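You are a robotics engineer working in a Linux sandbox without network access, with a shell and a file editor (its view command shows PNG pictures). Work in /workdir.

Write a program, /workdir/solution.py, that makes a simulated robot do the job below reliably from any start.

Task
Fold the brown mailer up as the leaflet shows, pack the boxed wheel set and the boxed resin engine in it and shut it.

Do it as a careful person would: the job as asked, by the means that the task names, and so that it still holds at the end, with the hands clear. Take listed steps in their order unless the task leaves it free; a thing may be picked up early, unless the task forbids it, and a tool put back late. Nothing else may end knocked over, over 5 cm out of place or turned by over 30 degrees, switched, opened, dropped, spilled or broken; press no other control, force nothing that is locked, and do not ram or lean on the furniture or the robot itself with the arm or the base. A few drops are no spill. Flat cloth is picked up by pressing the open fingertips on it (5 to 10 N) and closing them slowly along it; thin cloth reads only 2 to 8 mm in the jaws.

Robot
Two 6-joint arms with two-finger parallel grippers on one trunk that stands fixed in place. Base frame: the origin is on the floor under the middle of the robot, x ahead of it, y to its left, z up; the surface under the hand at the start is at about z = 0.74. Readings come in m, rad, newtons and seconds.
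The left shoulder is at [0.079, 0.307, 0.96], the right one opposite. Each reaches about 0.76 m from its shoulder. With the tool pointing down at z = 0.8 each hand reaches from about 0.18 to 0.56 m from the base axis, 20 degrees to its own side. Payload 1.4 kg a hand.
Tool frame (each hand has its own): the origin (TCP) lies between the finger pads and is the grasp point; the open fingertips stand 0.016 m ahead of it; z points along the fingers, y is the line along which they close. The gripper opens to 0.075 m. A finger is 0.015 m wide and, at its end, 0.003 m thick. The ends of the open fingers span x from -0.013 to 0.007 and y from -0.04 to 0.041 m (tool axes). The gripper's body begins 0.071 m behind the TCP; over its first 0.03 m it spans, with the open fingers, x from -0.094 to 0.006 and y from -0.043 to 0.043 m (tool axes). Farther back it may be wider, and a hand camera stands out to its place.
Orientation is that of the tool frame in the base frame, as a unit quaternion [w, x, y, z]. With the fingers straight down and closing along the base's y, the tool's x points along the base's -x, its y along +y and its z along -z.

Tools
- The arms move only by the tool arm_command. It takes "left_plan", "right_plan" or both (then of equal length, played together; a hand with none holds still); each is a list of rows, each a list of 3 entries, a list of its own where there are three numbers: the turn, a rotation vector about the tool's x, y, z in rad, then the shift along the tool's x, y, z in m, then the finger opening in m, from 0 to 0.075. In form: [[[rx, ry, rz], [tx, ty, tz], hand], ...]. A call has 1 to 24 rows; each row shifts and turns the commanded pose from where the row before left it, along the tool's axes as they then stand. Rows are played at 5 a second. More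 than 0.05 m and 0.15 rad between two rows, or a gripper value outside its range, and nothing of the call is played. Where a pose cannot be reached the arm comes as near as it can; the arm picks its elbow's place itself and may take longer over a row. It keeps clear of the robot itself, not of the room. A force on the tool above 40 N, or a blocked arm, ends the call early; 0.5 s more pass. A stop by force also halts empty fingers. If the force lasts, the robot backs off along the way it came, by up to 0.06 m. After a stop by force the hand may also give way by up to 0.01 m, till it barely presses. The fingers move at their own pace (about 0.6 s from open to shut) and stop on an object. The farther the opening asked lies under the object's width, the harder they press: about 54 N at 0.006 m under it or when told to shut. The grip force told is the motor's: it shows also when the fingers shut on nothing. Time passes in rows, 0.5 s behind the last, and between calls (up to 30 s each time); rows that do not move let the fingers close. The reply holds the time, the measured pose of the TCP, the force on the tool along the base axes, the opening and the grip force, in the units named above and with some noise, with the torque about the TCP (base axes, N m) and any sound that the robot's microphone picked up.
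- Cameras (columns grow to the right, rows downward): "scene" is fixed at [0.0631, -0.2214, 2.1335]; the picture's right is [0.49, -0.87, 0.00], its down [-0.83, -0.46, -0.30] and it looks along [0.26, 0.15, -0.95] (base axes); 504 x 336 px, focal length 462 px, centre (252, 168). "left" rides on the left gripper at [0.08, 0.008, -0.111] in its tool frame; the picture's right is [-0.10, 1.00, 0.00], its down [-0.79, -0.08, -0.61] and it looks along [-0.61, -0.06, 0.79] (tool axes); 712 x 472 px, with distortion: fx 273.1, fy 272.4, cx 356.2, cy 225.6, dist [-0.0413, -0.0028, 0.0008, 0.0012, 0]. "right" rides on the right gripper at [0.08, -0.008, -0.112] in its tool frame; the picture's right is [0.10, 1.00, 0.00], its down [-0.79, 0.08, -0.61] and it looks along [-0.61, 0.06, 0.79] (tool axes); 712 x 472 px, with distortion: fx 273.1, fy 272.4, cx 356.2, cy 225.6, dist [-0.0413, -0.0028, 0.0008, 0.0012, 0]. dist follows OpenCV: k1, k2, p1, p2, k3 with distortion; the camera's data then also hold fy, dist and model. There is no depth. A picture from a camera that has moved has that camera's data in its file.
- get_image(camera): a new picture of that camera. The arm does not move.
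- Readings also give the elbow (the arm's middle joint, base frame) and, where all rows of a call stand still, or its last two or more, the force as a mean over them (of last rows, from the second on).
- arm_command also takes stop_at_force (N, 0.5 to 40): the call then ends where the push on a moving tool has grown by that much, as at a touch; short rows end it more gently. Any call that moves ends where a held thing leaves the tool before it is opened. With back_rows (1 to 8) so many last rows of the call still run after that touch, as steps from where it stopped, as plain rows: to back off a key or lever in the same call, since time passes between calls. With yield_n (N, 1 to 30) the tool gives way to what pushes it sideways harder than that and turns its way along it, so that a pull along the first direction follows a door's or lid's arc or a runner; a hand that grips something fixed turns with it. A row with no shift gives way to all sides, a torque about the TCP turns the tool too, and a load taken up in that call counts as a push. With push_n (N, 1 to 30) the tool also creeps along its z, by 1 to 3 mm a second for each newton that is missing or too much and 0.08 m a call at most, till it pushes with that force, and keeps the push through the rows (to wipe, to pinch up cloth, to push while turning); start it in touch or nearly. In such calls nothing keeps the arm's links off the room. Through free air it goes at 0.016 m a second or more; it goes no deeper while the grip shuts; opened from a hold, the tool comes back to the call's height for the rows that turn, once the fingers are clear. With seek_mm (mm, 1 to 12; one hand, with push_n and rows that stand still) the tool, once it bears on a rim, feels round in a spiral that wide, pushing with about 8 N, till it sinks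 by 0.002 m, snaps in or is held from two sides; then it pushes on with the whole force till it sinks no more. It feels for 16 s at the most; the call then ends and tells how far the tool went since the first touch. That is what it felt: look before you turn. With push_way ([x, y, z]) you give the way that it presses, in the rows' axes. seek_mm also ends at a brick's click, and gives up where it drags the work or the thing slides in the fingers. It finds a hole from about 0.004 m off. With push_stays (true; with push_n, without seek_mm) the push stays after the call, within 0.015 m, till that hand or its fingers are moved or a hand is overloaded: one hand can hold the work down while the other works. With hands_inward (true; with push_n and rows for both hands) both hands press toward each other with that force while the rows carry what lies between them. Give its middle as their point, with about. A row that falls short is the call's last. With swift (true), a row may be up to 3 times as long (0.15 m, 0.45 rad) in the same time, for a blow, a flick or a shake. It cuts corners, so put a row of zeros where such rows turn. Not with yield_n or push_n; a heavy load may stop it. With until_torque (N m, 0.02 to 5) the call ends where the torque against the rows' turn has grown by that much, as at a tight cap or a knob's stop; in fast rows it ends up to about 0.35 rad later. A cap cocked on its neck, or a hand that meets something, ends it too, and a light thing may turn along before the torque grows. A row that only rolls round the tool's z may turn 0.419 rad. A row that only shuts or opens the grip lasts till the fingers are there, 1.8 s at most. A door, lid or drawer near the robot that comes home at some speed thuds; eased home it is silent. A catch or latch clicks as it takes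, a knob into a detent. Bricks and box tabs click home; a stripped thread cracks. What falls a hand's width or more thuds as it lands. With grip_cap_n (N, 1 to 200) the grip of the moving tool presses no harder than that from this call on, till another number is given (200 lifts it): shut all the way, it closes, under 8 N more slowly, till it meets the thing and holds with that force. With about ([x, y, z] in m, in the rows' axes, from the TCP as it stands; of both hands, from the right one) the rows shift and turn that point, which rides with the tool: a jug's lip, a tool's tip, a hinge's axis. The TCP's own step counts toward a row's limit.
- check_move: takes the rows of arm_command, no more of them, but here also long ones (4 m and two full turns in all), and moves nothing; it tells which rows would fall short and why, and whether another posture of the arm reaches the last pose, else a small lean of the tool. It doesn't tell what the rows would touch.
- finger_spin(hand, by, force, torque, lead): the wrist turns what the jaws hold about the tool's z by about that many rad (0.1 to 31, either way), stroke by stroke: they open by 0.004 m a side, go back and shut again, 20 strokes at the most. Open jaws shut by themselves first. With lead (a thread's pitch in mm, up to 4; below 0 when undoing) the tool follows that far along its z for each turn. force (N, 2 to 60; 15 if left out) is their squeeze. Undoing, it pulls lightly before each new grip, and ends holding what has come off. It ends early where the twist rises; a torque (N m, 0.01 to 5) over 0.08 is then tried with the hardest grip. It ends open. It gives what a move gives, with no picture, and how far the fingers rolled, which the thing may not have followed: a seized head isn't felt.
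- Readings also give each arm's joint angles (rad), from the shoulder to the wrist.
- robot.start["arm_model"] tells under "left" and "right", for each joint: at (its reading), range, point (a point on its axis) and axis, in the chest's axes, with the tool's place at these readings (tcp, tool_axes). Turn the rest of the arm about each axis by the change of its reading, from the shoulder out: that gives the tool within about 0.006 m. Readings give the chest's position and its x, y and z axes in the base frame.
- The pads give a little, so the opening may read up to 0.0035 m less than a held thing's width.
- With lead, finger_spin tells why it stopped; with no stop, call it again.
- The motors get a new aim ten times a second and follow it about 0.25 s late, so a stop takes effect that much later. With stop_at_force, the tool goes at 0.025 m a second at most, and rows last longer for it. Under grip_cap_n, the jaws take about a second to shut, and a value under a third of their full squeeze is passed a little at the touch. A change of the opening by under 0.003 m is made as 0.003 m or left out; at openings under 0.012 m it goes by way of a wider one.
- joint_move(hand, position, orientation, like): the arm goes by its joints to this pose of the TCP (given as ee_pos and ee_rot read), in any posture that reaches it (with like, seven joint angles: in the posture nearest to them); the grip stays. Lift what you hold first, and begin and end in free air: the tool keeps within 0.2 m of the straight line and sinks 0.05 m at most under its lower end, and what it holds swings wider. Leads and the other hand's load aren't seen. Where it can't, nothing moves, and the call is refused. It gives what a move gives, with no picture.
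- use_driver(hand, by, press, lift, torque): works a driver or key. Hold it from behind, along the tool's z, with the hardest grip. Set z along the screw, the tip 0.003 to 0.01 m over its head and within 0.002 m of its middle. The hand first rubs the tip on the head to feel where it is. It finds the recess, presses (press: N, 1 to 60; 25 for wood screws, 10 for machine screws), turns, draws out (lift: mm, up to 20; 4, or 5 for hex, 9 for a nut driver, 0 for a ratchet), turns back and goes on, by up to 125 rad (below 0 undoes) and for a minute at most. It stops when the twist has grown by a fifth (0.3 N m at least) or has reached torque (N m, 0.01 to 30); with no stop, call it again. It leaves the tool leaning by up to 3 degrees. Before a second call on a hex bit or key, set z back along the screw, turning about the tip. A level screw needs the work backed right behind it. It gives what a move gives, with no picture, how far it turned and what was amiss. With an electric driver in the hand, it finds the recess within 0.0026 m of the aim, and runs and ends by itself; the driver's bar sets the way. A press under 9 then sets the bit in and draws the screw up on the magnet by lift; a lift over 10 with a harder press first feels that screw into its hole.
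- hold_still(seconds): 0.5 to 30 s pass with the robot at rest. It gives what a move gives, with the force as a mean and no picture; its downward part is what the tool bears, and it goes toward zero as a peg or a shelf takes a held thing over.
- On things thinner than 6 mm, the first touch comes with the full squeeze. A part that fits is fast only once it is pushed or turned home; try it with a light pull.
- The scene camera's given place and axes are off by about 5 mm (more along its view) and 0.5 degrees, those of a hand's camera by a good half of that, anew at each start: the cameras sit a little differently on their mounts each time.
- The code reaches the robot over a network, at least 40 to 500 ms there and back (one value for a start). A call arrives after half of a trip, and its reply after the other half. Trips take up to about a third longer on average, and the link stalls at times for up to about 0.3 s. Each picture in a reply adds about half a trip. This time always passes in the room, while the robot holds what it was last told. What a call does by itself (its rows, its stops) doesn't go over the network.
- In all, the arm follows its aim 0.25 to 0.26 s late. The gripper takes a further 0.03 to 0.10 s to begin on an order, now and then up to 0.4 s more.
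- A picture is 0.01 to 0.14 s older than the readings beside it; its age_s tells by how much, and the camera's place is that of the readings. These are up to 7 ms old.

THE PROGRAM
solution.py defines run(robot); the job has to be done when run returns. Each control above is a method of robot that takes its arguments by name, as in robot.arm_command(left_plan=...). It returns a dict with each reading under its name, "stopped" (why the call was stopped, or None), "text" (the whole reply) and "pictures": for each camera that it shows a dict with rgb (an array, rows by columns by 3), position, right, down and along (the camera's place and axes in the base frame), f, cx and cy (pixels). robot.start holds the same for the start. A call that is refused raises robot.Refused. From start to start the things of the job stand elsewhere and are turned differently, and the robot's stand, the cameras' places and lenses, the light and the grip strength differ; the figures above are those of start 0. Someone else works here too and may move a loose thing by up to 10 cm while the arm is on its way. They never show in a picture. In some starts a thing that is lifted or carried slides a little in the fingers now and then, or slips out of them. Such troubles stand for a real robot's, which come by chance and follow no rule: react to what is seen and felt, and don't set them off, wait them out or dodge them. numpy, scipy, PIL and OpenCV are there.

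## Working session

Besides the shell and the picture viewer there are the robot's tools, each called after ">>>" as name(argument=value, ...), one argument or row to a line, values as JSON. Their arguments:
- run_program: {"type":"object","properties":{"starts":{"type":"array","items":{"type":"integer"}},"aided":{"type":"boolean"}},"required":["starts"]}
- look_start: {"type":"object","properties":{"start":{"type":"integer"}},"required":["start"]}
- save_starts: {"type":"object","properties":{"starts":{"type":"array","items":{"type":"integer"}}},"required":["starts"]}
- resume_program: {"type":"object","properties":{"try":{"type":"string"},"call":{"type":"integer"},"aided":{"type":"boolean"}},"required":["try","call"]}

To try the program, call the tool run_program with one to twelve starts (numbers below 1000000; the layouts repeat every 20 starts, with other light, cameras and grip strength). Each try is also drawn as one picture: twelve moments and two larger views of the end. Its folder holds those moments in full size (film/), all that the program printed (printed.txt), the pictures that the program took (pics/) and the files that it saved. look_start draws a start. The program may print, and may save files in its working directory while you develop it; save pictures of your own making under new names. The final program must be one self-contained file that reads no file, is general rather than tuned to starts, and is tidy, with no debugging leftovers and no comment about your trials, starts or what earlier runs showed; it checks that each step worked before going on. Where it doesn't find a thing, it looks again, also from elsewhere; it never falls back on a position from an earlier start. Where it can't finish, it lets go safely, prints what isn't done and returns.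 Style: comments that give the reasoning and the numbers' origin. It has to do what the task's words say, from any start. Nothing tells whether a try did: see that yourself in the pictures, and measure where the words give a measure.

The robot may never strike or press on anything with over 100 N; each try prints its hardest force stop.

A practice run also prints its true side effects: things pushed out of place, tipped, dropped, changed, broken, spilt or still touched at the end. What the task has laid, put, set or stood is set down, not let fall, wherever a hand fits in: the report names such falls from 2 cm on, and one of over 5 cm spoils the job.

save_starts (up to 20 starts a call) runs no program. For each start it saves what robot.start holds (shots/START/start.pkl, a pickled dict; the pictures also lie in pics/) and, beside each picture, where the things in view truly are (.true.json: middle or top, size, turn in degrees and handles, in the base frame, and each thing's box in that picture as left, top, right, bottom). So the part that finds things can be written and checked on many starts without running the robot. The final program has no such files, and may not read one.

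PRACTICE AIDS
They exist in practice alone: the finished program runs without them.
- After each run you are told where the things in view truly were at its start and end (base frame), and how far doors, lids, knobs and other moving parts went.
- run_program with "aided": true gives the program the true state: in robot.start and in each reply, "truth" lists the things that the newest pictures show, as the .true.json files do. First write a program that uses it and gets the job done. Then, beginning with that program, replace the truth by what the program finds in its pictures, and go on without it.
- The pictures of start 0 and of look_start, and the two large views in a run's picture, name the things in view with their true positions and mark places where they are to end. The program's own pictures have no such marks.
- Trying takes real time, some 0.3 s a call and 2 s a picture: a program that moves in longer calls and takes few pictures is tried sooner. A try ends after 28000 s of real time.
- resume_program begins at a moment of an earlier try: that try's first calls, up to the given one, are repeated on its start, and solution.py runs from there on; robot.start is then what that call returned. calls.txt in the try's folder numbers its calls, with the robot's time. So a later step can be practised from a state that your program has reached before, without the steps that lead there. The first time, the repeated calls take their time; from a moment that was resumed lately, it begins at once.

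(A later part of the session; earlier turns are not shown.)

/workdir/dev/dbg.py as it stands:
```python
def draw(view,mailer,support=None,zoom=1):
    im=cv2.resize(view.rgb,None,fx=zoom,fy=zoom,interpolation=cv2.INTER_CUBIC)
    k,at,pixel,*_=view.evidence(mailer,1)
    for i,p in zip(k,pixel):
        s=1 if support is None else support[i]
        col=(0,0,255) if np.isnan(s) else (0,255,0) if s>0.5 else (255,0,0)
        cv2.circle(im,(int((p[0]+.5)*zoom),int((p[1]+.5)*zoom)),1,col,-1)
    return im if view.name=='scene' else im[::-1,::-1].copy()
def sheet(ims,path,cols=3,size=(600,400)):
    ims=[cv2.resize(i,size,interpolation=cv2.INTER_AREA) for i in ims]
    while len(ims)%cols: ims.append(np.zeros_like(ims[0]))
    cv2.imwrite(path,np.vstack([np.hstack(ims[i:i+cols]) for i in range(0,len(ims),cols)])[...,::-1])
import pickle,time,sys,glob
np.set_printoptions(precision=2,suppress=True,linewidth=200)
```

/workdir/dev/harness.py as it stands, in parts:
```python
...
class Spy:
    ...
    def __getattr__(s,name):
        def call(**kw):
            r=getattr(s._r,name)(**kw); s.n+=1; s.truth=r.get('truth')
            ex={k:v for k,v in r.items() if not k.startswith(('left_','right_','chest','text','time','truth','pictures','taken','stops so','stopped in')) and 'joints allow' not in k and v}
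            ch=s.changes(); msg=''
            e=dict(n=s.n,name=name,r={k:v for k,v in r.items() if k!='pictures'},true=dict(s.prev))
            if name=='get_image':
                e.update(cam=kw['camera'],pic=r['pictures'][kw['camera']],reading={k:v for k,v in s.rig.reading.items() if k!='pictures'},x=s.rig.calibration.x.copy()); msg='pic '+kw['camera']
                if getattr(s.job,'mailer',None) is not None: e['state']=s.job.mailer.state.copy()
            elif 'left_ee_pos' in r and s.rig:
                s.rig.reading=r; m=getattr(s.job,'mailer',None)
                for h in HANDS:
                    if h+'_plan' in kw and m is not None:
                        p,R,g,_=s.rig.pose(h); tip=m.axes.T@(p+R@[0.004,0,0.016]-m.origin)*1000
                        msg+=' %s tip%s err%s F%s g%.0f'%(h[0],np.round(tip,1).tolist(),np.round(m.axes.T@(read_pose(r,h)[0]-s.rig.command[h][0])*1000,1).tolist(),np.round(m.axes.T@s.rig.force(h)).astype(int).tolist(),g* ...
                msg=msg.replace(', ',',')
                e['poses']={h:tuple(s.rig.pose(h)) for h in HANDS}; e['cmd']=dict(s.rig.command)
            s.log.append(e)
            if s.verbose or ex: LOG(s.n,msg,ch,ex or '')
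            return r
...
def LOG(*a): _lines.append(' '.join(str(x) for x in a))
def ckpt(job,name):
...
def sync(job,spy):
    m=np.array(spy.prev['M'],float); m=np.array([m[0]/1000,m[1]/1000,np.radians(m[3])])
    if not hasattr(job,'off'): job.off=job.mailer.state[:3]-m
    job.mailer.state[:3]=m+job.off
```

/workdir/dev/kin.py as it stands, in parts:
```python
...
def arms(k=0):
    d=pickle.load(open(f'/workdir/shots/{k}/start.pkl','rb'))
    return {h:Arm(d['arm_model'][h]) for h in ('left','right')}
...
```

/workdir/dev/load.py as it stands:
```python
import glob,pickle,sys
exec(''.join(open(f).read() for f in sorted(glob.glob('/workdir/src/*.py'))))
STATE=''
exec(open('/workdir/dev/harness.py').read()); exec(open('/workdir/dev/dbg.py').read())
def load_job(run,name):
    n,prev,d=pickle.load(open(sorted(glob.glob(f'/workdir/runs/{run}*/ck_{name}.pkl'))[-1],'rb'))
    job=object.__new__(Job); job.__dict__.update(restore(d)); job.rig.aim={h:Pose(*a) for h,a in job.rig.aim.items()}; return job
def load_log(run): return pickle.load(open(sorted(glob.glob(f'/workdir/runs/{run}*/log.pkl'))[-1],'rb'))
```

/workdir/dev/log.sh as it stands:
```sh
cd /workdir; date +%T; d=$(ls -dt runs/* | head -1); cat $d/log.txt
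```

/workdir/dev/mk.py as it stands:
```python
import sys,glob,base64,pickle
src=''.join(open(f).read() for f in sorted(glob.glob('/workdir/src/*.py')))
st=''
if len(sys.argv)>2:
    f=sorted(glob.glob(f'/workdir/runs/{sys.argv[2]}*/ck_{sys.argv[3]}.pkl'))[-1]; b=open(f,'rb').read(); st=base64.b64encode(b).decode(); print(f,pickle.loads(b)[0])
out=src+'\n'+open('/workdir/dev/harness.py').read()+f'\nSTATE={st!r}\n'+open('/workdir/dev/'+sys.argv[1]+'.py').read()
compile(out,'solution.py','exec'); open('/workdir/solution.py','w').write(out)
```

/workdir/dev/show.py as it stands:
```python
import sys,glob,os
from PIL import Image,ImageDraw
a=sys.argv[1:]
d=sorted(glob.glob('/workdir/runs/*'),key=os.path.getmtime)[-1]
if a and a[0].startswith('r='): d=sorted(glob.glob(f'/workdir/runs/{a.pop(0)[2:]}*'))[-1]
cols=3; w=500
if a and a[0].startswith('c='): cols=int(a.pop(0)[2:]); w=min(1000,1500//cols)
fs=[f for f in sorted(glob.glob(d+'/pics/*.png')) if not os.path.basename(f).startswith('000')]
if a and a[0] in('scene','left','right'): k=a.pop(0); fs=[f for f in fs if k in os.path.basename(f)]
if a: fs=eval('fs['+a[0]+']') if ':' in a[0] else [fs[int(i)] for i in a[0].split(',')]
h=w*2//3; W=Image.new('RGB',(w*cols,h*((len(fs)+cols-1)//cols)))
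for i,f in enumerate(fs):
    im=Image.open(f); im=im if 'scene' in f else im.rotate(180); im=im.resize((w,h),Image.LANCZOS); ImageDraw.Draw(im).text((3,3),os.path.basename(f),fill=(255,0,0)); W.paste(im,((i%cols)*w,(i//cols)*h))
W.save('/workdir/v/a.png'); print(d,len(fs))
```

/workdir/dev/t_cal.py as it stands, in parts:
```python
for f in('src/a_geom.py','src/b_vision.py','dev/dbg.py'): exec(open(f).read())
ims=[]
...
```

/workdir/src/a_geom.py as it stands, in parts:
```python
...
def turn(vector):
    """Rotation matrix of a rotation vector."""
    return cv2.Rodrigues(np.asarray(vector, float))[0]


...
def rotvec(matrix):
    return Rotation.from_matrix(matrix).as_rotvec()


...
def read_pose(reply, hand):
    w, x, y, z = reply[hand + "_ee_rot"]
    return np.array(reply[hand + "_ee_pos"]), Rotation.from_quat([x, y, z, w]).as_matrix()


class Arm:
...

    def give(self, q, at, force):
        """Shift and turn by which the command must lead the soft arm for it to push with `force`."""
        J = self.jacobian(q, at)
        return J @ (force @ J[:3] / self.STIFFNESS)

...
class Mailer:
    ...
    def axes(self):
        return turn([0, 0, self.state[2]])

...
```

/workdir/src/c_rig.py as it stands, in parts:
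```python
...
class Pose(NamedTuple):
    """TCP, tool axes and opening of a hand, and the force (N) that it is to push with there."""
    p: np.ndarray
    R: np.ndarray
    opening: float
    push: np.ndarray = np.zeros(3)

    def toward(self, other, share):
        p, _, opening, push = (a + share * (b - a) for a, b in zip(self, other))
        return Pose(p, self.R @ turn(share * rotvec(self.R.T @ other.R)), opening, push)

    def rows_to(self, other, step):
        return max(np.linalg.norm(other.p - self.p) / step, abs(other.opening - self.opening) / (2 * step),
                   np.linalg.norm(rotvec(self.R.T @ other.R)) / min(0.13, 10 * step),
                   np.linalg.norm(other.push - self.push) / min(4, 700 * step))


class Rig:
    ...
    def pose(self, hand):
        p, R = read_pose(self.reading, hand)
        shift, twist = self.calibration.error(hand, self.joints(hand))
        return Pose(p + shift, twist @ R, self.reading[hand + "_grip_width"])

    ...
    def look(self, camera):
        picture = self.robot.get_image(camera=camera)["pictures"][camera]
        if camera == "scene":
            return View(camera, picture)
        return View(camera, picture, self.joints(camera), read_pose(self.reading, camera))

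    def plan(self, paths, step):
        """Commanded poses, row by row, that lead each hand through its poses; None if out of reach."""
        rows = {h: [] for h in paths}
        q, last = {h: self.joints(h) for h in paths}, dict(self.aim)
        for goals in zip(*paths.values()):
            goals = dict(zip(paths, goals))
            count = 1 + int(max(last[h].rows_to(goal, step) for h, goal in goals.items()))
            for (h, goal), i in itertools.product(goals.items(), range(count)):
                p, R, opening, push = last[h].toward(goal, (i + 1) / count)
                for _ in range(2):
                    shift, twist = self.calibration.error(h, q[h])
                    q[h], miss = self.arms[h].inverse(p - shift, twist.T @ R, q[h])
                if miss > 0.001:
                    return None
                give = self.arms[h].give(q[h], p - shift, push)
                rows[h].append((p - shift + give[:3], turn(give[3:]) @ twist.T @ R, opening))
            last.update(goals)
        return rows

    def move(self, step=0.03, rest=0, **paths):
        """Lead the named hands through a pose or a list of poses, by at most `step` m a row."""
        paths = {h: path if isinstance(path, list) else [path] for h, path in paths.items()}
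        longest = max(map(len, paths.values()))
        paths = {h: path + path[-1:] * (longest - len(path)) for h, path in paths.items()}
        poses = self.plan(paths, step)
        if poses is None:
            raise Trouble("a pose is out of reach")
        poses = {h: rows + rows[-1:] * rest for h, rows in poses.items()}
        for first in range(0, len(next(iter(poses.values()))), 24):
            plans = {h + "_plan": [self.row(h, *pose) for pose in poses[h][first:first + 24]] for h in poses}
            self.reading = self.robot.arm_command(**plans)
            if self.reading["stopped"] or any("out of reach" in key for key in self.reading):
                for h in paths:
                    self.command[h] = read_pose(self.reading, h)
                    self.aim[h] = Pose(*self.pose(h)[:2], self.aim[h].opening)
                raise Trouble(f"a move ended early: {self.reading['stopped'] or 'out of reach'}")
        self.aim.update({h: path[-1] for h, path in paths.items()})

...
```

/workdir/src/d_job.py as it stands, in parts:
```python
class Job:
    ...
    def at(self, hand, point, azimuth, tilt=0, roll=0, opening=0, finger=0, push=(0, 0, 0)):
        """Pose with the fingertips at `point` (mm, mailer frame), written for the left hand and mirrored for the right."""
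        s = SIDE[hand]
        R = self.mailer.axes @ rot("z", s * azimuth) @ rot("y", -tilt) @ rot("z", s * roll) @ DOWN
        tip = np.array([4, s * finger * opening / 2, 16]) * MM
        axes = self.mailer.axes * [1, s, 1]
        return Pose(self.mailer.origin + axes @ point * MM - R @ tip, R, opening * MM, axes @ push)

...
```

>>> resume_program(
  try="011_start16",
  call=30,
  aided=true,
)

```text
start 16: the program ran to its end; ended at 95 s after 35 calls; force stops 0; side effects: swap mailer is still touched; picture: runs/013_start16/film.png
truly, at the start (base frame, m): brown mailer middle [0.39, -0.045, 0.741], turned -90.0 degrees; boxed wheel set middle [0.571, 0.189, 0.749], turned -130.0 degrees; brown mailer inside top [0.394, -0.045, 0.743], turned -90.0 degrees; boxed resin engine middle [0.573, -0.282, 0.749], turned -49.0 degrees; brown mailer right inner wall middle [0.39, -0.239, 0.741], turned to 0.0 degrees (shut 90.0, open 0.0); brown mailer right wall top middle [0.39, -0.205, 0.741], turned to 0.0 degrees (shut 90.0, open 0.0); brown mailer right front ear middle [0.303, -0.16, 0.741], turned to -0.0 degrees (shut 90.0, open 0.0); brown mailer left inner wall middle [0.389, 0.149, 0.741], turned to 0.0 degrees (shut 90.0, open 0.0); folded blue t-shirt middle [0.56, 0.653, 0.771], turned -89.0 degrees; brown mailer right outer wall middle [0.39, -0.17, 0.741], turned to -0.0 degrees (shut 90.0, open 0.0); folded blue t-shirt middle [0.563, 0.657, 0.75], turned -91.0 degrees; brown mailer left wall top middle [0.389, 0.115, 0.741], turned to 0.0 degrees (shut 90.0, open 0.0)
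truly, at the end (base frame, m): brown mailer middle [0.408, -0.053, 0.741], turned -80.0 degrees; boxed wheel set middle [0.571, 0.189, 0.749], turned -130.0 degrees; brown mailer inside top [0.412, -0.052, 0.743], turned -80.0 degrees; boxed resin engine middle [0.573, -0.282, 0.749], turned -49.0 degrees; brown mailer left outer wall middle [0.386, 0.07, 0.742], turned to 0.0 degrees (shut 90.0, open 0.0); brown mailer front wall middle [0.322, -0.068, 0.742], turned to -0.0 degrees (shut 90.0, open 0.0); brown mailer left back ear middle [0.473, 0.076, 0.742], turned to 0.0 degrees (shut 90.0, open 0.0); brown mailer left wall top middle [0.38, 0.105, 0.742], turned to -0.0 degrees (shut 90.0, open 0.0); brown mailer back wall middle [0.495, -0.037, 0.741], turned to 0.0 degrees (shut 90.0, open 0.0); brown mailer right front ear middle [0.343, -0.181, 0.742], turned to 0.0 degrees (shut 90.0, open 0.0); brown mailer left inner wall middle [0.374, 0.138, 0.742], turned to -0.0 degrees (shut 90.0, open 0.0); brown mailer left front ear middle [0.303, 0.045, 0.742], turned to 0.0 degrees (shut 90.0, open 0.0); brown mailer right outer wall middle [0.43, -0.176, 0.742], turned to 0.0 degrees (shut 90.0, open 0.0); brown mailer left lid wing middle [0.562, 0.082, 0.742], turned to 0.0 degrees (shut 90.0, open 0.0); brown mailer right wall top middle [0.436, -0.21, 0.742], turned to -0.0 degrees (shut 90.0, open 0.0); brown mailer lid middle [0.58, -0.022, 0.742], turned to 0.0 degrees (shut 90.0, open 0.0)
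truly, parts that move: brown mailer right inner wall turns from 90 (shut) to 0 (open) degrees: 0 at the start, 0 to 0 on the way, 0 at the end; brown mailer right wall top turns from 90 (shut) to 0 (open) degrees: 0 at the start, 0 to 0 on the way, -0 at the end; brown mailer right front ear turns from 90 (shut) to 0 (open) degrees: -0 at the start, -0 to -0 on the way, 0 at the end; brown mailer left inner wall turns from 90 (shut) to 0 (open) degrees: 0 at the start, 0 to 0 on the way, -0 at the end; brown mailer right outer wall turns from 90 (shut) to 0 (open) degrees: -0 at the start, -0 to -0 on the way, 0 at the end; brown mailer left wall top turns from 90 (shut) to 0 (open) degrees: 0 at the start, 0 to 0 on the way, -0 at the end; brown mailer right back ear turns from 90 (shut) to 0 (open) degrees: 0 at the start, 0 to 0 on the way, -0 at the end; brown mailer left front ear turns from 90 (shut) to 0 (open) degrees: -0 at the start, -0 to -0 on the way, 0 at the end
```

```bash
sh /workdir/dev/log.sh; cd /workdir; python3 dev/show.py right
```

```text
09:53:15
33 pic scene  
34  r tip[-101.0,-54.1,17.9] err[0.1,0.8,2.6] F[0,1,2] g50  
35  r tip[-103.0,-55.7,0.2] err[3.7,1.9,5.9] F[0,0,4] g50  
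36  r tip[-90.7,-56.3,0.7] err[-28.1,-8.3,-2.6] F[-5,-2,2] g50 M=(391,-46,0,1,0) 
37 pic right  
38  r tip[-84.6,-61.3,2.4] err[-27.4,-15.7,-8.2] F[-3,-1,-1] g50 M=(395,-48,0,3,0) 
39  r tip[-84.7,-61.3,4.0] err[-27.0,-15.3,-9.3] F[-4,0,-2] g50 F=2 
40  r tip[-71.8,-52.8,11.3] err[-14.4,-6.7,-4.7] F[-1,0,-1] g50 M=(396,-48,0,4,0) F=1 
41 pic right  
42  r tip[-62.8,-45.1,17.1] err[-5.3,1.2,-2.5] F[-1,0,-2] g50  
43 pic scene  
44  r tip[-102.8,-52.8,24.3] err[-0.6,2.1,2.6] F[0,-1,2] g50  
45  r tip[-105.5,-54.6,6.7] err[5.9,3.8,7.5] F[0,0,5] g50  
46  r tip[-93.3,-56.2,8.0] err[-21.9,-8.1,-5.9] F[-5,-1,3] g50 M=(397,-49,0,4,0) F=0 
47 pic right  
48  r tip[-90.5,-58.5,11.1] err[-27.8,-13.7,-11.5] F[-5,-2,0] g50 M=(399,-50,0,5,0) F=2 
49  r tip[-90.4,-58.5,11.4] err[-26.9,-13.2,-13.8] F[-4,-1,-1] g50 F=3 
50  r tip[-90.3,-58.8,14.0] err[-26.1,-13.0,-13.7] F[-3,1,-2] g50 F=5 
51 pic right  
52  r tip[-71.5,-46.6,27.7] err[-7.2,-0.7,-3.5] F[-1,-2,0] g50 F=0 
53 pic scene  
54  r tip[-100.5,-52.2,24.2] err[1.6,2.7,2.5] F[0,0,1] g50  
55  r tip[-104.5,-54.5,6.5] err[7.2,3.8,7.3] F[0,1,5] g50  
56  r tip[-89.3,-58.6,8.8] err[-35.2,-16.1,-13.2] F[-6,-2,1] g50 M=(402,-51,0,7,0) 
57 pic right  
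58  r tip[-47.2,-38.9,28.9] err[-4.1,-0.2,-2.8] F[0,1,-1] g50 M=(408,-53,0,10,0) 
59  r tip[-45.2,-38.4,32.5] err[-0.8,0.9,-1.4] F[1,2,-1] g50  
60  r tip[-47.1,-40.8,34.2] err[-1.3,-0.7,-1.8] F[-1,0,0] g50  
61 pic right  
62  r tip[-49.5,-41.4,36.8] err[-1.9,-0.1,-1.7] F[0,0,-1] g50  
63 pic right  
64 pic left  
65 pic scene  
/workdir/runs/013_start16 7
```

View /workdir/v/a.png

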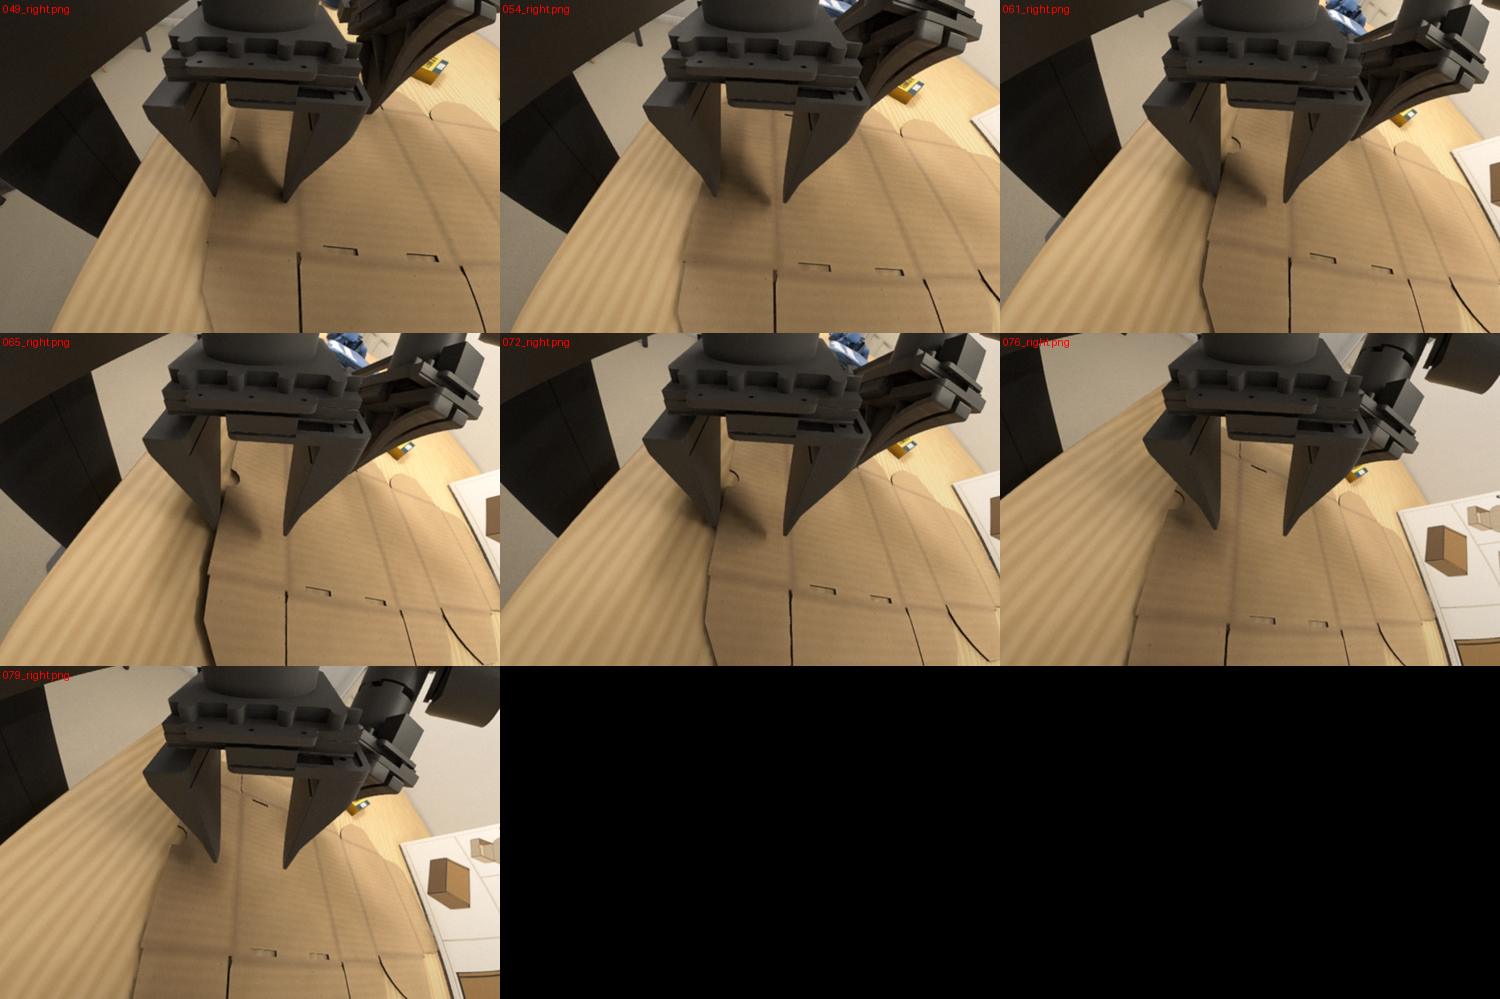

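```bash
cd /workdir; python3 - <<'E'
s=open('src/c_rig.py').read()
s=s.replace("p, R, opening, push = last[h].toward(goal, (i + 1) / count)","p, R, opening, push, contact = last[h].toward(goal, (i + 1) / count)")
s=s.replace("give = self.arms[h].give(q[h], p - shift, push)","give = self.arms[h].give(q[h], p - shift, np.r_[push, np.cross(R @ contact, push)])")
s=s.replace('''and the force (N) that it is to push with there."""''','''and the force (N) to push with at `contact` (tool frame)."""''')
s=s.replace('''    push: np.ndarray = np.zeros(3)
''','''    push: np.ndarray = np.zeros(3)
    contact: np.ndarray = np.zeros(3)
''')
s=s.replace('''        p, _, opening, push = (a + share * (b - a) for a, b in zip(self, other))
        return Pose(p, self.R @ turn(share * rotvec(self.R.T @ other.R)), opening, push)
''','''        """Part of the way to another pose, with the contact point going in a straight line."""
        p, _, opening, push, contact = (a + share * (b - a) for a, b in zip(self, other))
        R = self.R @ turn(share * rotvec(self.R.T @ other.R))
        return Pose(p + (self.R + share * (other.R - self.R) - R) @ contact, R, opening, push, contact)
''')
open('src/c_rig.py','w').write(s)
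s=open('src/a_geom.py').read()
s=s.replace('def give(self, q, at, force):','def give(self, q, at, wrench):').replace('to push with `force`','to exert `wrench`').replace('force @ J[:3] /','wrench @ J /')
open('src/a_geom.py','w').write(s)
s=open('src/d_job.py').read()
s=s.replace('axes @ push)','axes @ push, tip)')
open('src/d_job.py','w').write(s)
s=open('dev/harness.py').read()
s=s.replace("p,R,g,_=s.rig.pose(h);","p,R,g,*_=s.rig.pose(h);")
open('dev/harness.py','w').write(s)
E
cat > dev/x1.py <<'E'
def experiment(job,spy):
    rig=job.rig; at=job.at
    spy.verbose=True
    P=lambda x,z,a,g,f=0:at('right',(x,45,z),0,-a,-90,g,1,(0,0,-f))
    rig.move(right=[P(-50,90,0,75)]); rig.look('right'); sync(job,spy)
    rig.move(right=[P(-50,18,-3,75)]); rig.move(right=[P(-50,2,-3,75),P(-50,2,-3,75,12)],step=0.004,rest=2)
    rig.look('right')
    rig.move(right=P(-52,2,-3,66,14),step=0.004,rest=2)
    rig.look('right')
    for a in (3,10,20,30,40,50):
        try: rig.move(right=P(-52,2,a,66 if a<25 else 62.5,14),step=0.004,rest=2)
        except Trouble as t: LOG(t); break
        rig.look('right')
    last=rig.aim['right']
    rig.move(right=P(-52,2,a,75,14),step=0.004,rest=5)
    rig.look('right')
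    rig.robot.hold_still(seconds=10)
E
python3 dev/mk.py x1 011 cal
```

```text
/workdir/runs/011_start16/ck_cal.pkl 30
```

>>> resume_program(
  try="011_start16",
  call=30,
  aided=true,
)

```text
start 16: the program ran to its end; ended at 69 s after 15 calls; force stops 0; side effects: swap mailer is still touched; picture: runs/014_start16/film.png
truly, at the start (base frame, m): brown mailer middle [0.39, -0.045, 0.741], turned -90.0 degrees; boxed wheel set middle [0.571, 0.189, 0.749], turned -130.0 degrees; brown mailer inside top [0.394, -0.045, 0.743], turned -90.0 degrees; boxed resin engine middle [0.573, -0.282, 0.749], turned -49.0 degrees; brown mailer right inner wall middle [0.39, -0.239, 0.741], turned to 0.0 degrees (shut 90.0, open 0.0); brown mailer right wall top middle [0.39, -0.205, 0.741], turned to 0.0 degrees (shut 90.0, open 0.0); brown mailer right front ear middle [0.303, -0.16, 0.741], turned to -0.0 degrees (shut 90.0, open 0.0); brown mailer left inner wall middle [0.389, 0.149, 0.741], turned to 0.0 degrees (shut 90.0, open 0.0); folded blue t-shirt middle [0.56, 0.653, 0.771], turned -89.0 degrees; brown mailer right outer wall middle [0.39, -0.17, 0.741], turned to -0.0 degrees (shut 90.0, open 0.0); folded blue t-shirt middle [0.563, 0.657, 0.75], turned -91.0 degrees; brown mailer left wall top middle [0.389, 0.115, 0.741], turned to 0.0 degrees (shut 90.0, open 0.0)
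truly, at the end (base frame, m): brown mailer middle [0.388, -0.045, 0.741], turned -90.0 degrees; boxed wheel set middle [0.571, 0.189, 0.749], turned -130.0 degrees; brown mailer inside top [0.392, -0.045, 0.743], turned -90.0 degrees; boxed resin engine middle [0.573, -0.282, 0.749], turned -49.0 degrees; brown mailer front wall middle [0.3, -0.045, 0.744], turned to 3.9 degrees (shut 90.0, open 0.0); brown mailer right front ear middle [0.301, -0.16, 0.744], turned to 0.0 degrees (shut 90.0, open 0.0); brown mailer right outer wall middle [0.388, -0.17, 0.742], turned to 0.0 degrees (shut 90.0, open 0.0); brown mailer right wall top middle [0.388, -0.205, 0.742], turned to 0.0 degrees (shut 90.0, open 0.0); brown mailer left front ear middle [0.301, 0.07, 0.744], turned to 0.0 degrees (shut 90.0, open 0.0); brown mailer back wall middle [0.476, -0.045, 0.742], turned to -0.0 degrees (shut 90.0, open 0.0); brown mailer right inner wall middle [0.388, -0.239, 0.742], turned to 0.0 degrees (shut 90.0, open 0.0); brown mailer right back ear middle [0.474, -0.16, 0.742], turned to 0.0 degrees (shut 90.0, open 0.0); brown mailer left outer wall middle [0.388, 0.08, 0.742], turned to 0.0 degrees (shut 90.0, open 0.0); brown mailer left wall top middle [0.388, 0.115, 0.742], turned to 0.0 degrees (shut 90.0, open 0.0); brown mailer left back ear middle [0.474, 0.07, 0.742], turned to 0.0 degrees (shut 90.0, open 0.0); brown mailer left inner wall middle [0.388, 0.149, 0.742], turned to 0.0 degrees (shut 90.0, open 0.0)
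truly, parts that move: brown mailer right inner wall turns from 90 (shut) to 0 (open) degrees: 0 at the start, 0 to 0 on the way, 0 at the end; brown mailer right wall top turns from 90 (shut) to 0 (open) degrees: 0 at the start, 0 to 0 on the way, 0 at the end; brown mailer right front ear turns from 90 (shut) to 0 (open) degrees: -0 at the start, -0 to -0 on the way, 0 at the end; brown mailer left inner wall turns from 90 (shut) to 0 (open) degrees: 0 at the start, 0 to 0 on the way, 0 at the end; brown mailer right outer wall turns from 90 (shut) to 0 (open) degrees: -0 at the start, -0 to -0 on the way, 0 at the end; brown mailer left wall top turns from 90 (shut) to 0 (open) degrees: 0 at the start, 0 to 0 on the way, 0 at the end; brown mailer right back ear turns from 90 (shut) to 0 (open) degrees: 0 at the start, 0 to 0 on the way, 0 at the end; brown mailer left front ear turns from 90 (shut) to 0 (open) degrees: -0 at the start, -0 to -0 on the way, 0 at the end
EXC
```

```bash
sh /workdir/dev/log.sh; cd /workdir; python3 dev/show.py right
```

```text
09:54:50
31  r tip[-89.3,-45.3,91.7] err[-1.7,-0.4,1.8] F[-3,-3,0] g75  
32 pic right  
33  r tip[-86.1,-42.9,20.7] err[1.5,1.9,4.7] F[-2,-3,0] g75  
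34  r tip[-90.9,-45.1,-0.7] err[18.6,7.4,20.3] F[0,-1,12] g75  
35 pic right  
36  r tip[-89.6,-45.0,-0.9] err[20.0,8.6,23.3] F[-1,-1,16] g68 M=(388,-45,0,0,0) 
37 pic right  
38  r tip[-88.5,-46.0,2.5] err[16.5,5.7,22.5] F[-2,-1,12] g68 F=6 
39 pic right  
40  r tip[-87.5,-45.9,6.7] err[11.2,3.6,22.8] F[-2,-1,12] g68 F=14 
41 pic right  
42  r tip[-84.9,-45.6,12.7] err[3.6,0.8,25.8] F[-1,0,12] g66 F=4 
43 pic right  
44  r tip[-80.7,-45.8,17.2] err[-4.2,-1.5,31.3] F[-1,0,11] g63  
45 pic right  
a pose is out of reach
Traceback (most recent call last):
  File "solution.py", line 704, in run
    try: experiment(job,spy)
         ~~~~~~~~~~^^^^^^^^^
  File "solution.py", line 729, in experiment
    rig.move(right=P(-52,2,a,75,14),step=0.004,rest=5)
    ~~~~~~~~^^^^^^^^^^^^^^^^^^^^^^^^^^^^^^^^^^^^^^^^^^
  File "solution.py", line 573, in move
    raise Trouble("a pose is out of reach")
<run_path>.Trouble: a pose is out of reach

/workdir/runs/014_start16 7
```

View /workdir/v/a.png

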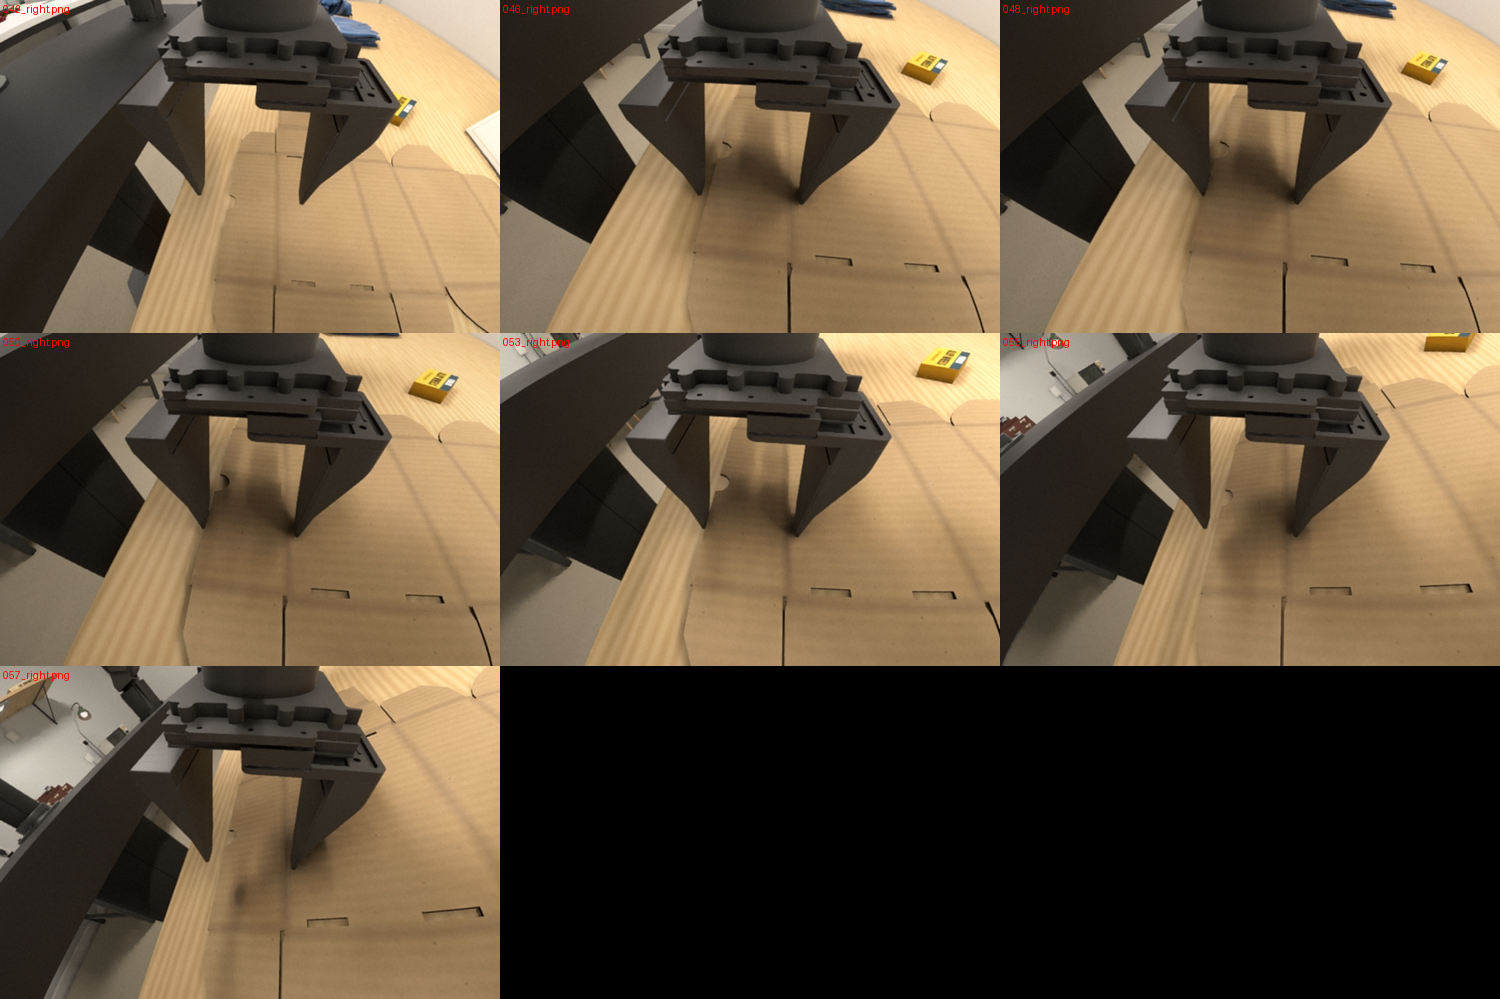

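```bash
cd /workdir; python3 - <<'E'
exec(open('/workdir/dev/load.py').read())
for e in load_log('014'):
    r=e['r']
    if 'right_grip_width' in r: print(e['n'],r['right_grip_width'],r['right_grasp_force'],r['right_joint angles'],[t['now'] for t in r['truth'] if t['name'].endswith('front wall')])
E
```

```text
31 0.075 0.0 [0.813, 0.419, 0.0, 1.848, 0.876, 1.56, -0.738] [0.0]
33 0.075 0.0 [0.831, 0.553, 0.0, 1.976, 0.579, 1.595, -0.73] [0.0]
34 0.0748 0.1 [0.833, 0.606, 0.0, 1.998, 0.518, 1.585, -0.731] [0.0]
36 0.068 8.6 [0.831, 0.609, 0.0, 1.993, 0.52, 1.587, -0.733] [0.2]
38 0.0678 8.1 [0.796, 0.653, 0.0, 1.901, 0.642, 1.531, -0.766] [5.8]
40 0.0675 6.3 [0.756, 0.719, 0.0, 1.77, 0.799, 1.454, -0.815] [13.5]
42 0.0661 0.0 [0.7, 0.838, 0.0, 1.566, 1.031, 1.351, -0.901] [3.9]
44 0.0627 0.0 [0.651, 0.991, 0.0, 1.325, 1.279, 1.267, -0.99] [3.9]
```

```bash
cd /workdir; python3 - <<'E'
s=open('src/c_rig.py').read()
s=s.replace("def move(self, step=0.03, rest=0, **paths):","def move(self, step=0.03, rest=0, squeeze=None, **paths):")
s=s.replace("self.robot.arm_command(**plans)","self.robot.arm_command(**plans, **({'grip_cap_n': squeeze} if squeeze else {}))")
open('src/c_rig.py','w').write(s)
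s=open('dev/harness.py').read()
s=s.replace("F%s g%.0f'%","F%s g%.1f/%.0f'%").replace(".tolist(),g*1000)",".tolist(),g*1000,r[h+'_grasp_force'])")
s=s.replace(" err%s "," ").replace("np.round(m.axes.T@(read_pose(r,h)[0]-s.rig.command[h][0])*1000,1).tolist(),","")
open('dev/harness.py','w').write(s)
E
cat > dev/x1.py <<'E'
def experiment(job,spy):
    rig=job.rig; at=job.at
    spy.verbose=True
    P=lambda x,z,a,g,f=0:at('right',(x,45,z),0,-a,-90,g,1,(0,0,-f))
    rig.move(right=[P(-49,90,0,75)]); rig.look('right'); sync(job,spy)
    rig.move(right=[P(-49,18,-3,75)]); rig.move(right=[P(-49,2,-3,75),P(-49,2,-3,75,16)],step=0.004,rest=2)
    for g in (58,50,30):
        rig.move(right=P(-50,2,-3,g,18),step=0.01,rest=3,squeeze=10)
        rig.move(right=[P(-51,2,a,g,18) for a in(10,20,30)],step=0.006,rest=1)
        rig.look('right')
        rig.move(right=P(-51,2,30,75,14),step=0.01,rest=3)
        rig.move(right=P(-50,2,-3,75,14),step=0.01)
    ckpt(job,'r3')
    for a in(0,10,20,30):
        rig.move(right=[P(-52,2,0,0,10),P(-52,2,a,0,10)],step=0.006,rest=3,squeeze=15)
        rig.look('right')
        rig.move(right=[P(-52,2,0,60,10)],step=0.01,rest=3)
    rig.robot.hold_still(seconds=10)
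    rig.robot.hold_still(seconds=20)
    rig.move(right=P(-50,90,0,60),step=0.01)
    rig.look('right')
E
python3 dev/mk.py x1 011 cal
```

```text
/workdir/runs/011_start16/ck_cal.pkl 30
```

>>> resume_program(
  try="011_start16",
  call=30,
  aided=true,
)

```text
start 16: the program ran to its end; ended at 141 s after 35 calls; force stops 0; side effects: none; picture: runs/015_start16/film.png
truly, at the start (base frame, m): brown mailer middle [0.39, -0.045, 0.741], turned -90.0 degrees; boxed wheel set middle [0.571, 0.189, 0.749], turned -130.0 degrees; brown mailer inside top [0.394, -0.045, 0.743], turned -90.0 degrees; boxed resin engine middle [0.573, -0.282, 0.749], turned -49.0 degrees; brown mailer right inner wall middle [0.39, -0.239, 0.741], turned to 0.0 degrees (shut 90.0, open 0.0); brown mailer right wall top middle [0.39, -0.205, 0.741], turned to 0.0 degrees (shut 90.0, open 0.0); brown mailer right front ear middle [0.303, -0.16, 0.741], turned to -0.0 degrees (shut 90.0, open 0.0); brown mailer left inner wall middle [0.389, 0.149, 0.741], turned to 0.0 degrees (shut 90.0, open 0.0); folded blue t-shirt middle [0.56, 0.653, 0.771], turned -89.0 degrees; brown mailer right outer wall middle [0.39, -0.17, 0.741], turned to -0.0 degrees (shut 90.0, open 0.0); folded blue t-shirt middle [0.563, 0.657, 0.75], turned -91.0 degrees; brown mailer left wall top middle [0.389, 0.115, 0.741], turned to 0.0 degrees (shut 90.0, open 0.0)
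truly, at the end (base frame, m): brown mailer middle [0.402, -0.046, 0.742], turned -89.0 degrees; boxed wheel set middle [0.571, 0.189, 0.749], turned -130.0 degrees; brown mailer inside top [0.406, -0.046, 0.743], turned -89.0 degrees; boxed resin engine middle [0.573, -0.282, 0.749], turned -49.0 degrees; brown mailer front wall middle [0.315, -0.047, 0.748], turned to 12.9 degrees (shut 90.0, open 0.0); brown mailer right front ear middle [0.318, -0.162, 0.748], turned to 0.0 degrees (shut 90.0, open 0.0); brown mailer right outer wall middle [0.404, -0.171, 0.742], turned to 0.2 degrees (shut 90.0, open 0.0); brown mailer left front ear middle [0.315, 0.068, 0.748], turned to -0.0 degrees (shut 90.0, open 0.0); brown mailer right wall top middle [0.404, -0.206, 0.742], turned to -0.0 degrees (shut 90.0, open 0.0); brown mailer right inner wall middle [0.404, -0.24, 0.742], turned to -0.0 degrees (shut 90.0, open 0.0); brown mailer back wall middle [0.49, -0.045, 0.742], turned to -0.4 degrees (shut 90.0, open 0.0); brown mailer left outer wall middle [0.401, 0.079, 0.742], turned to 0.2 degrees (shut 90.0, open 0.0); brown mailer right back ear middle [0.49, -0.16, 0.742], turned to 0.0 degrees (shut 90.0, open 0.0); brown mailer left wall top middle [0.4, 0.114, 0.742], turned to 0.0 degrees (shut 90.0, open 0.0); brown mailer left back ear middle [0.487, 0.07, 0.742], turned to 0.0 degrees (shut 90.0, open 0.0); brown mailer left inner wall middle [0.4, 0.148, 0.742], turned to -0.0 degrees (shut 90.0, open 0.0)
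truly, parts that move: brown mailer right inner wall turns from 90 (shut) to 0 (open) degrees: 0 at the start, 0 to 0 on the way, -0 at the end; brown mailer right wall top turns from 90 (shut) to 0 (open) degrees: 0 at the start, 0 to 0 on the way, -0 at the end; brown mailer right front ear turns from 90 (shut) to 0 (open) degrees: -0 at the start, -0 to -0 on the way, 0 at the end; brown mailer left inner wall turns from 90 (shut) to 0 (open) degrees: 0 at the start, 0 to 0 on the way, -0 at the end; brown mailer right outer wall turns from 90 (shut) to 0 (open) degrees: -0 at the start, -0 to 0.2 on the way, 0.2 at the end; brown mailer left wall top turns from 90 (shut) to 0 (open) degrees: 0 at the start, 0 to 0 on the way, 0 at the end; brown mailer right back ear turns from 90 (shut) to 0 (open) degrees: 0 at the start, 0 to 0 on the way, 0 at the end; brown mailer left front ear turns from 90 (shut) to 0 (open) degrees: -0 at the start, -0 to -0 on the way, -0 at the end
```

```bash
sh /workdir/dev/log.sh; cd /workdir; python3 dev/show.py right
```

```text
10:01:13
31  r tip[-88.5,-45.9,91.3] F[-4,-4,0] g75.0/0  
32 pic right  
33  r tip[-85.3,-42.7,20.8] F[3,2,-2] g75.0/0  
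34  r tip[-90.1,-44.7,-1.0] F[-1,-1,15] g75.0/0  
35  r tip[-87.8,-45.9,-0.8] F[-2,0,18] g67.8/12 M=(389,-45,0,0,0) F=1 
36  r tip[-79.7,-45.4,15.7] F[-2,0,14] g58.2/0 M=(391,-45,1,0,0) F=8 
37 pic right  
38  r tip[-86.8,-44.6,20.9] F[0,0,12] g74.5/0  
39  r tip[-94.1,-44.9,-0.2] F[0,2,14] g75.0/0  
40  r tip[-89.0,-45.3,-0.3] F[-3,1,18] g60.5/13  
41  r tip[-82.1,-45.6,17.2] F[0,3,14] g58.0/12 M=(391,-45,0,0,0) F=42 
42 pic right  
43  r tip[-89.8,-45.5,20.8] F[2,2,12] g74.5/0 M=(390,-45,1,0,0) F=15 
44  r tip[-97.1,-46.4,0.4] F[-1,2,15] g74.8/0 F=14 
45  r tip[-88.7,-47.1,0.7] F[-5,2,21] g58.8/22  
46  r tip[-80.6,-47.3,17.3] F[-3,-2,16] g58.2/9 M=(390,-45,0,0,0) F=47 
47 pic right  
48  r tip[-90.3,-45.8,21.0] F[2,2,11] g74.5/0 M=(390,-45,1,0,0) F=19 
49  r tip[-97.8,-46.6,0.0] F[0,2,15] g74.8/0 F=17 
CKPT r3 49
50  r tip[-76.9,-49.3,4.6] F[-5,0,12] g55.2/13 M=(401,-45,0,1,0) F=21 
51 pic right  
52  r tip[-82.2,-47.0,2.1] F[3,1,9] g59.6/0 M=(401,-45,1,1,0) F=14 
53  r tip[-76.6,-49.2,10.5] F[-6,-1,13] g52.9/11 M=(401,-45,0,1,0) F=29 
54 pic right  
55  r tip[-84.2,-46.9,2.1] F[1,1,12] g59.9/0 M=(401,-45,1,1,1) F=10 
56  r tip[-73.4,-49.6,16.2] F[-5,-1,13] g51.8/14 M=(403,-45,1,1,0) F=35 
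57 pic right  
58  r tip[-84.5,-47.3,2.3] F[2,1,9] g59.6/0 M=(403,-45,1,1,1) F=8 B=-1 
59  r tip[-70.6,-49.2,20.7] F[-5,0,13] g51.0/16 M=(403,-46,0,1,0) F=41 B=0 
60 pic right  
61  r tip[-85.4,-47.5,2.3] F[1,1,10] g59.9/0 M=(403,-46,2,1,2) F=6 B=-2 
62   
63  F=5 
64  r tip[-81.3,-45.7,88.8] F[0,0,-1] g59.9/0 M=(402,-46,1,1,0) F=13 B=0 
65 pic right  
/workdir/runs/015_start16 9
```

```bash
cd /workdir; cat > dev/x1.py <<'E'
def experiment(job,spy):
    rig=job.rig; at=job.at
    spy.verbose=True
    P=lambda x,z,g=75,t=12:at('right',(x,45,z),0,t,-90,g,-1)
    def A(a,r,g=75,t=12):
        c,s=np.cos(np.radians(a)),np.sin(np.radians(a)); return P(-56.5-r*c,r*s,g,t)
    rig.move(right=P(-128,3),step=0.01,squeeze=200)
    rig.move(left=at('left',(35,60,16),-80,40)); rig.move(left=[at('left',(35,60,1),-80,40),at('left',(35,60,1),-80,40,push=(0,0,-18))],step=0.005,rest=2)
    rig.look('right'); sync(job,spy)
    rig.move(right=[A(4,62),A(15,52),A(30,48),A(55,48)],step=0.005,rest=2)
    rig.move(right=[A(30,55),P(-130,10)],step=0.01,rest=2)
    rig.move(right=[P(-135,60),P(-135,60,0),P(-135,15,0)])
    for a in(75,90,105,120,140,160,175):
        sync(job,spy)
        rig.move(right=[A(b,50,0,5) for b in np.arange(15,a-10,15)]+[A(a-8,50,0,5)],step=0.012,rest=2)
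        if a in (90,175): rig.look('right'); rig.robot.hold_still(seconds=1)
        rig.move(right=[A(b,50,0,5) for b in np.arange(15,a-10,15)][::-1],step=0.012,rest=2)
        if a==90:
            rig.robot.hold_still(seconds=10)
            rig.move(right=[A(b,50,0,5) for b in np.arange(15,a-10,15)]+[A(a-8,50,0,5)],step=0.012,rest=2)
            rig.robot.hold_still(seconds=20)
            rig.move(right=[A(b,50,0,5) for b in np.arange(15,a-10,15)][::-1],step=0.012,rest=2)
            rig.robot.hold_still(seconds=10)
    for t in (2,5,20): rig.robot.hold_still(seconds=t)
    rig.look('right'); rig.look('left'); rig.look('scene')
E
python3 dev/mk.py x1 015 r3
```

```text
/workdir/runs/015_start16/ck_r3.pkl 49
```

>>> resume_program(
  try="015_start16",
  call=49,
  aided=true,
)

```text
start 16: the program ran to its end; ended at 235 s after 36 calls; force stops 0; side effects: swap mailer is still touched; picture: runs/016_start16/film.png
truly, at the start (base frame, m): brown mailer middle [0.39, -0.045, 0.741], turned -90.0 degrees; boxed wheel set middle [0.571, 0.189, 0.749], turned -130.0 degrees; brown mailer inside top [0.394, -0.045, 0.743], turned -90.0 degrees; boxed resin engine middle [0.573, -0.282, 0.749], turned -49.0 degrees; brown mailer right inner wall middle [0.39, -0.239, 0.741], turned to 0.0 degrees (shut 90.0, open 0.0); brown mailer right wall top middle [0.39, -0.205, 0.741], turned to 0.0 degrees (shut 90.0, open 0.0); brown mailer right front ear middle [0.303, -0.16, 0.741], turned to -0.0 degrees (shut 90.0, open 0.0); brown mailer left inner wall middle [0.389, 0.149, 0.741], turned to 0.0 degrees (shut 90.0, open 0.0); folded blue t-shirt middle [0.56, 0.653, 0.771], turned -89.0 degrees; brown mailer right outer wall middle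 [0.39, -0.17, 0.741], turned to -0.0 degrees (shut 90.0, open 0.0); folded blue t-shirt middle [0.563, 0.657, 0.75], turned -91.0 degrees; brown mailer left wall top middle [0.389, 0.115, 0.741], turned to 0.0 degrees (shut 90.0, open 0.0)
truly, at the end (base frame, m): brown mailer middle [0.401, -0.052, 0.741], turned -84.0 degrees; boxed wheel set middle [0.571, 0.189, 0.749], turned -130.0 degrees; brown mailer inside top [0.405, -0.052, 0.743], turned -84.0 degrees; boxed resin engine middle [0.573, -0.282, 0.749], turned -49.0 degrees; brown mailer front wall middle [0.315, -0.061, 0.75], turned to 15.1 degrees (shut 90.0, open 0.0); brown mailer left outer wall middle [0.389, 0.072, 0.742], turned to 0.0 degrees (shut 90.0, open 0.0); brown mailer left back ear middle [0.476, 0.071, 0.742], turned to 0.0 degrees (shut 90.0, open 0.0); brown mailer right front ear middle [0.328, -0.175, 0.749], turned to -0.0 degrees (shut 90.0, open 0.0); brown mailer back wall middle [0.489, -0.043, 0.741], turned to 0.0 degrees (shut 90.0, open 0.0); brown mailer left wall top middle [0.385, 0.107, 0.742], turned to -0.0 degrees (shut 90.0, open 0.0); brown mailer left front ear middle [0.304, 0.054, 0.749], turned to -0.0 degrees (shut 90.0, open 0.0); brown mailer left inner wall middle [0.382, 0.141, 0.742], turned to -0.0 degrees (shut 90.0, open 0.0); brown mailer right outer wall middle [0.414, -0.176, 0.742], turned to -0.0 degrees (shut 90.0, open 0.0); brown mailer left lid wing middle [0.564, 0.07, 0.742], turned to 0.0 degrees (shut 90.0, open 0.0); brown mailer lid middle [0.575, -0.034, 0.742], turned to 0.0 degrees (shut 90.0, open 0.0); brown mailer right wall top middle [0.418, -0.211, 0.742], turned to -0.0 degrees (shut 90.0, open 0.0)
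truly, parts that move: brown mailer right inner wall turns from 90 (shut) to 0 (open) degrees: 0 at the start, 0 to 0 on the way, -0 at the end; brown mailer right wall top turns from 90 (shut) to 0 (open) degrees: 0 at the start, 0 to 0 on the way, -0 at the end; brown mailer right front ear turns from 90 (shut) to 0 (open) degrees: -0 at the start, -0 to -0 on the way, -0 at the end; brown mailer left inner wall turns from 90 (shut) to 0 (open) degrees: 0 at the start, 0 to 0 on the way, -0 at the end; brown mailer right outer wall turns from 90 (shut) to 0 (open) degrees: -0 at the start, -0 to 0.1 on the way, -0 at the end; brown mailer left wall top turns from 90 (shut) to 0 (open) degrees: 0 at the start, 0 to 0 on the way, -0 at the end; brown mailer right back ear turns from 90 (shut) to 0 (open) degrees: 0 at the start, 0 to 0 on the way, 0 at the end; brown mailer left front ear turns from 90 (shut) to 0 (open) degrees: -0 at the start, -0 to -0 on the way, -0 at the end
```

```bash
sh /workdir/dev/log.sh; cd /workdir; python3 dev/show.py; head -3 runs/015_start16/calls.txt
```

```text
10:08:16
50  r tip[-93.6,-46.7,10.2] F[3,2,-2] g75.0/0  
51  l tip[34.0,64.2,16.4] F[-6,2,2] g0.0/42  
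52  l tip[35.1,64.4,-0.6] F[-5,6,25] g0.0/43 M=(390,-45,0,0,0) 
53 pic right  
54  r tip[-63.0,-51.8,39.2] F[-2,-1,-2] g75.0/0 M=(396,-48,0,4,0) F=34 
55  r tip[-93.1,-44.2,18.7] F[1,0,0] g75.0/0 F=21 
56  r tip[-135.3,-45.0,18.2] F[1,0,1] g0.0/44  
57  r tip[-82.2,-45.6,44.5] F[0,1,0] g0.0/44 M=(401,-51,0,6,0) F=20 
58  r tip[-104.0,-43.2,16.1] F[0,0,1] g0.0/44 F=15 
59  r tip[-64.4,-44.5,51.2] F[-1,-1,-1] g0.0/44  
60 pic right  
61   
62  r tip[-102.2,-44.1,16.0] F[-1,-1,1] g0.0/44  
63   
64  r tip[-65.1,-44.5,50.7] F[-2,-1,0] g0.0/44  
65   
66  r tip[-104.4,-44.8,15.1] F[0,0,0] g0.0/44  
67   
68  r tip[-51.3,-45.1,51.6] F[-3,0,0] g0.0/44  
69  r tip[-104.8,-43.6,15.6] F[0,-1,1] g0.0/44  
70  r tip[-39.7,-45.8,47.2] F[-2,-1,0] g0.0/43  
71  r tip[-104.8,-44.8,15.6] F[0,0,1] g0.0/44  
72  r tip[-32.1,-45.3,38.5] F[-4,-1,0] g0.0/44  
73  r tip[-104.7,-43.1,14.8] F[2,0,1] g0.0/44  
74  r tip[-15.4,-43.5,25.1] F[-1,0,1] g0.0/43  
75  r tip[-103.9,-44.0,15.0] F[0,-1,1] g0.0/44 M=(401,-52,0,6,0) 
76  r tip[-12.9,-44.2,12.4] F[-2,-1,1] g0.0/44  
77 pic right  
78   
79  r tip[-104.1,-43.4,15.8] F[0,0,0] g0.0/44  
80   
81   
82   
83 pic right  
84 pic left  
85 pic scene  
/workdir/runs/016_start16 6
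1 2.6 s arm_command
2 2.7 s get_image
3 2.9 s get_image
```

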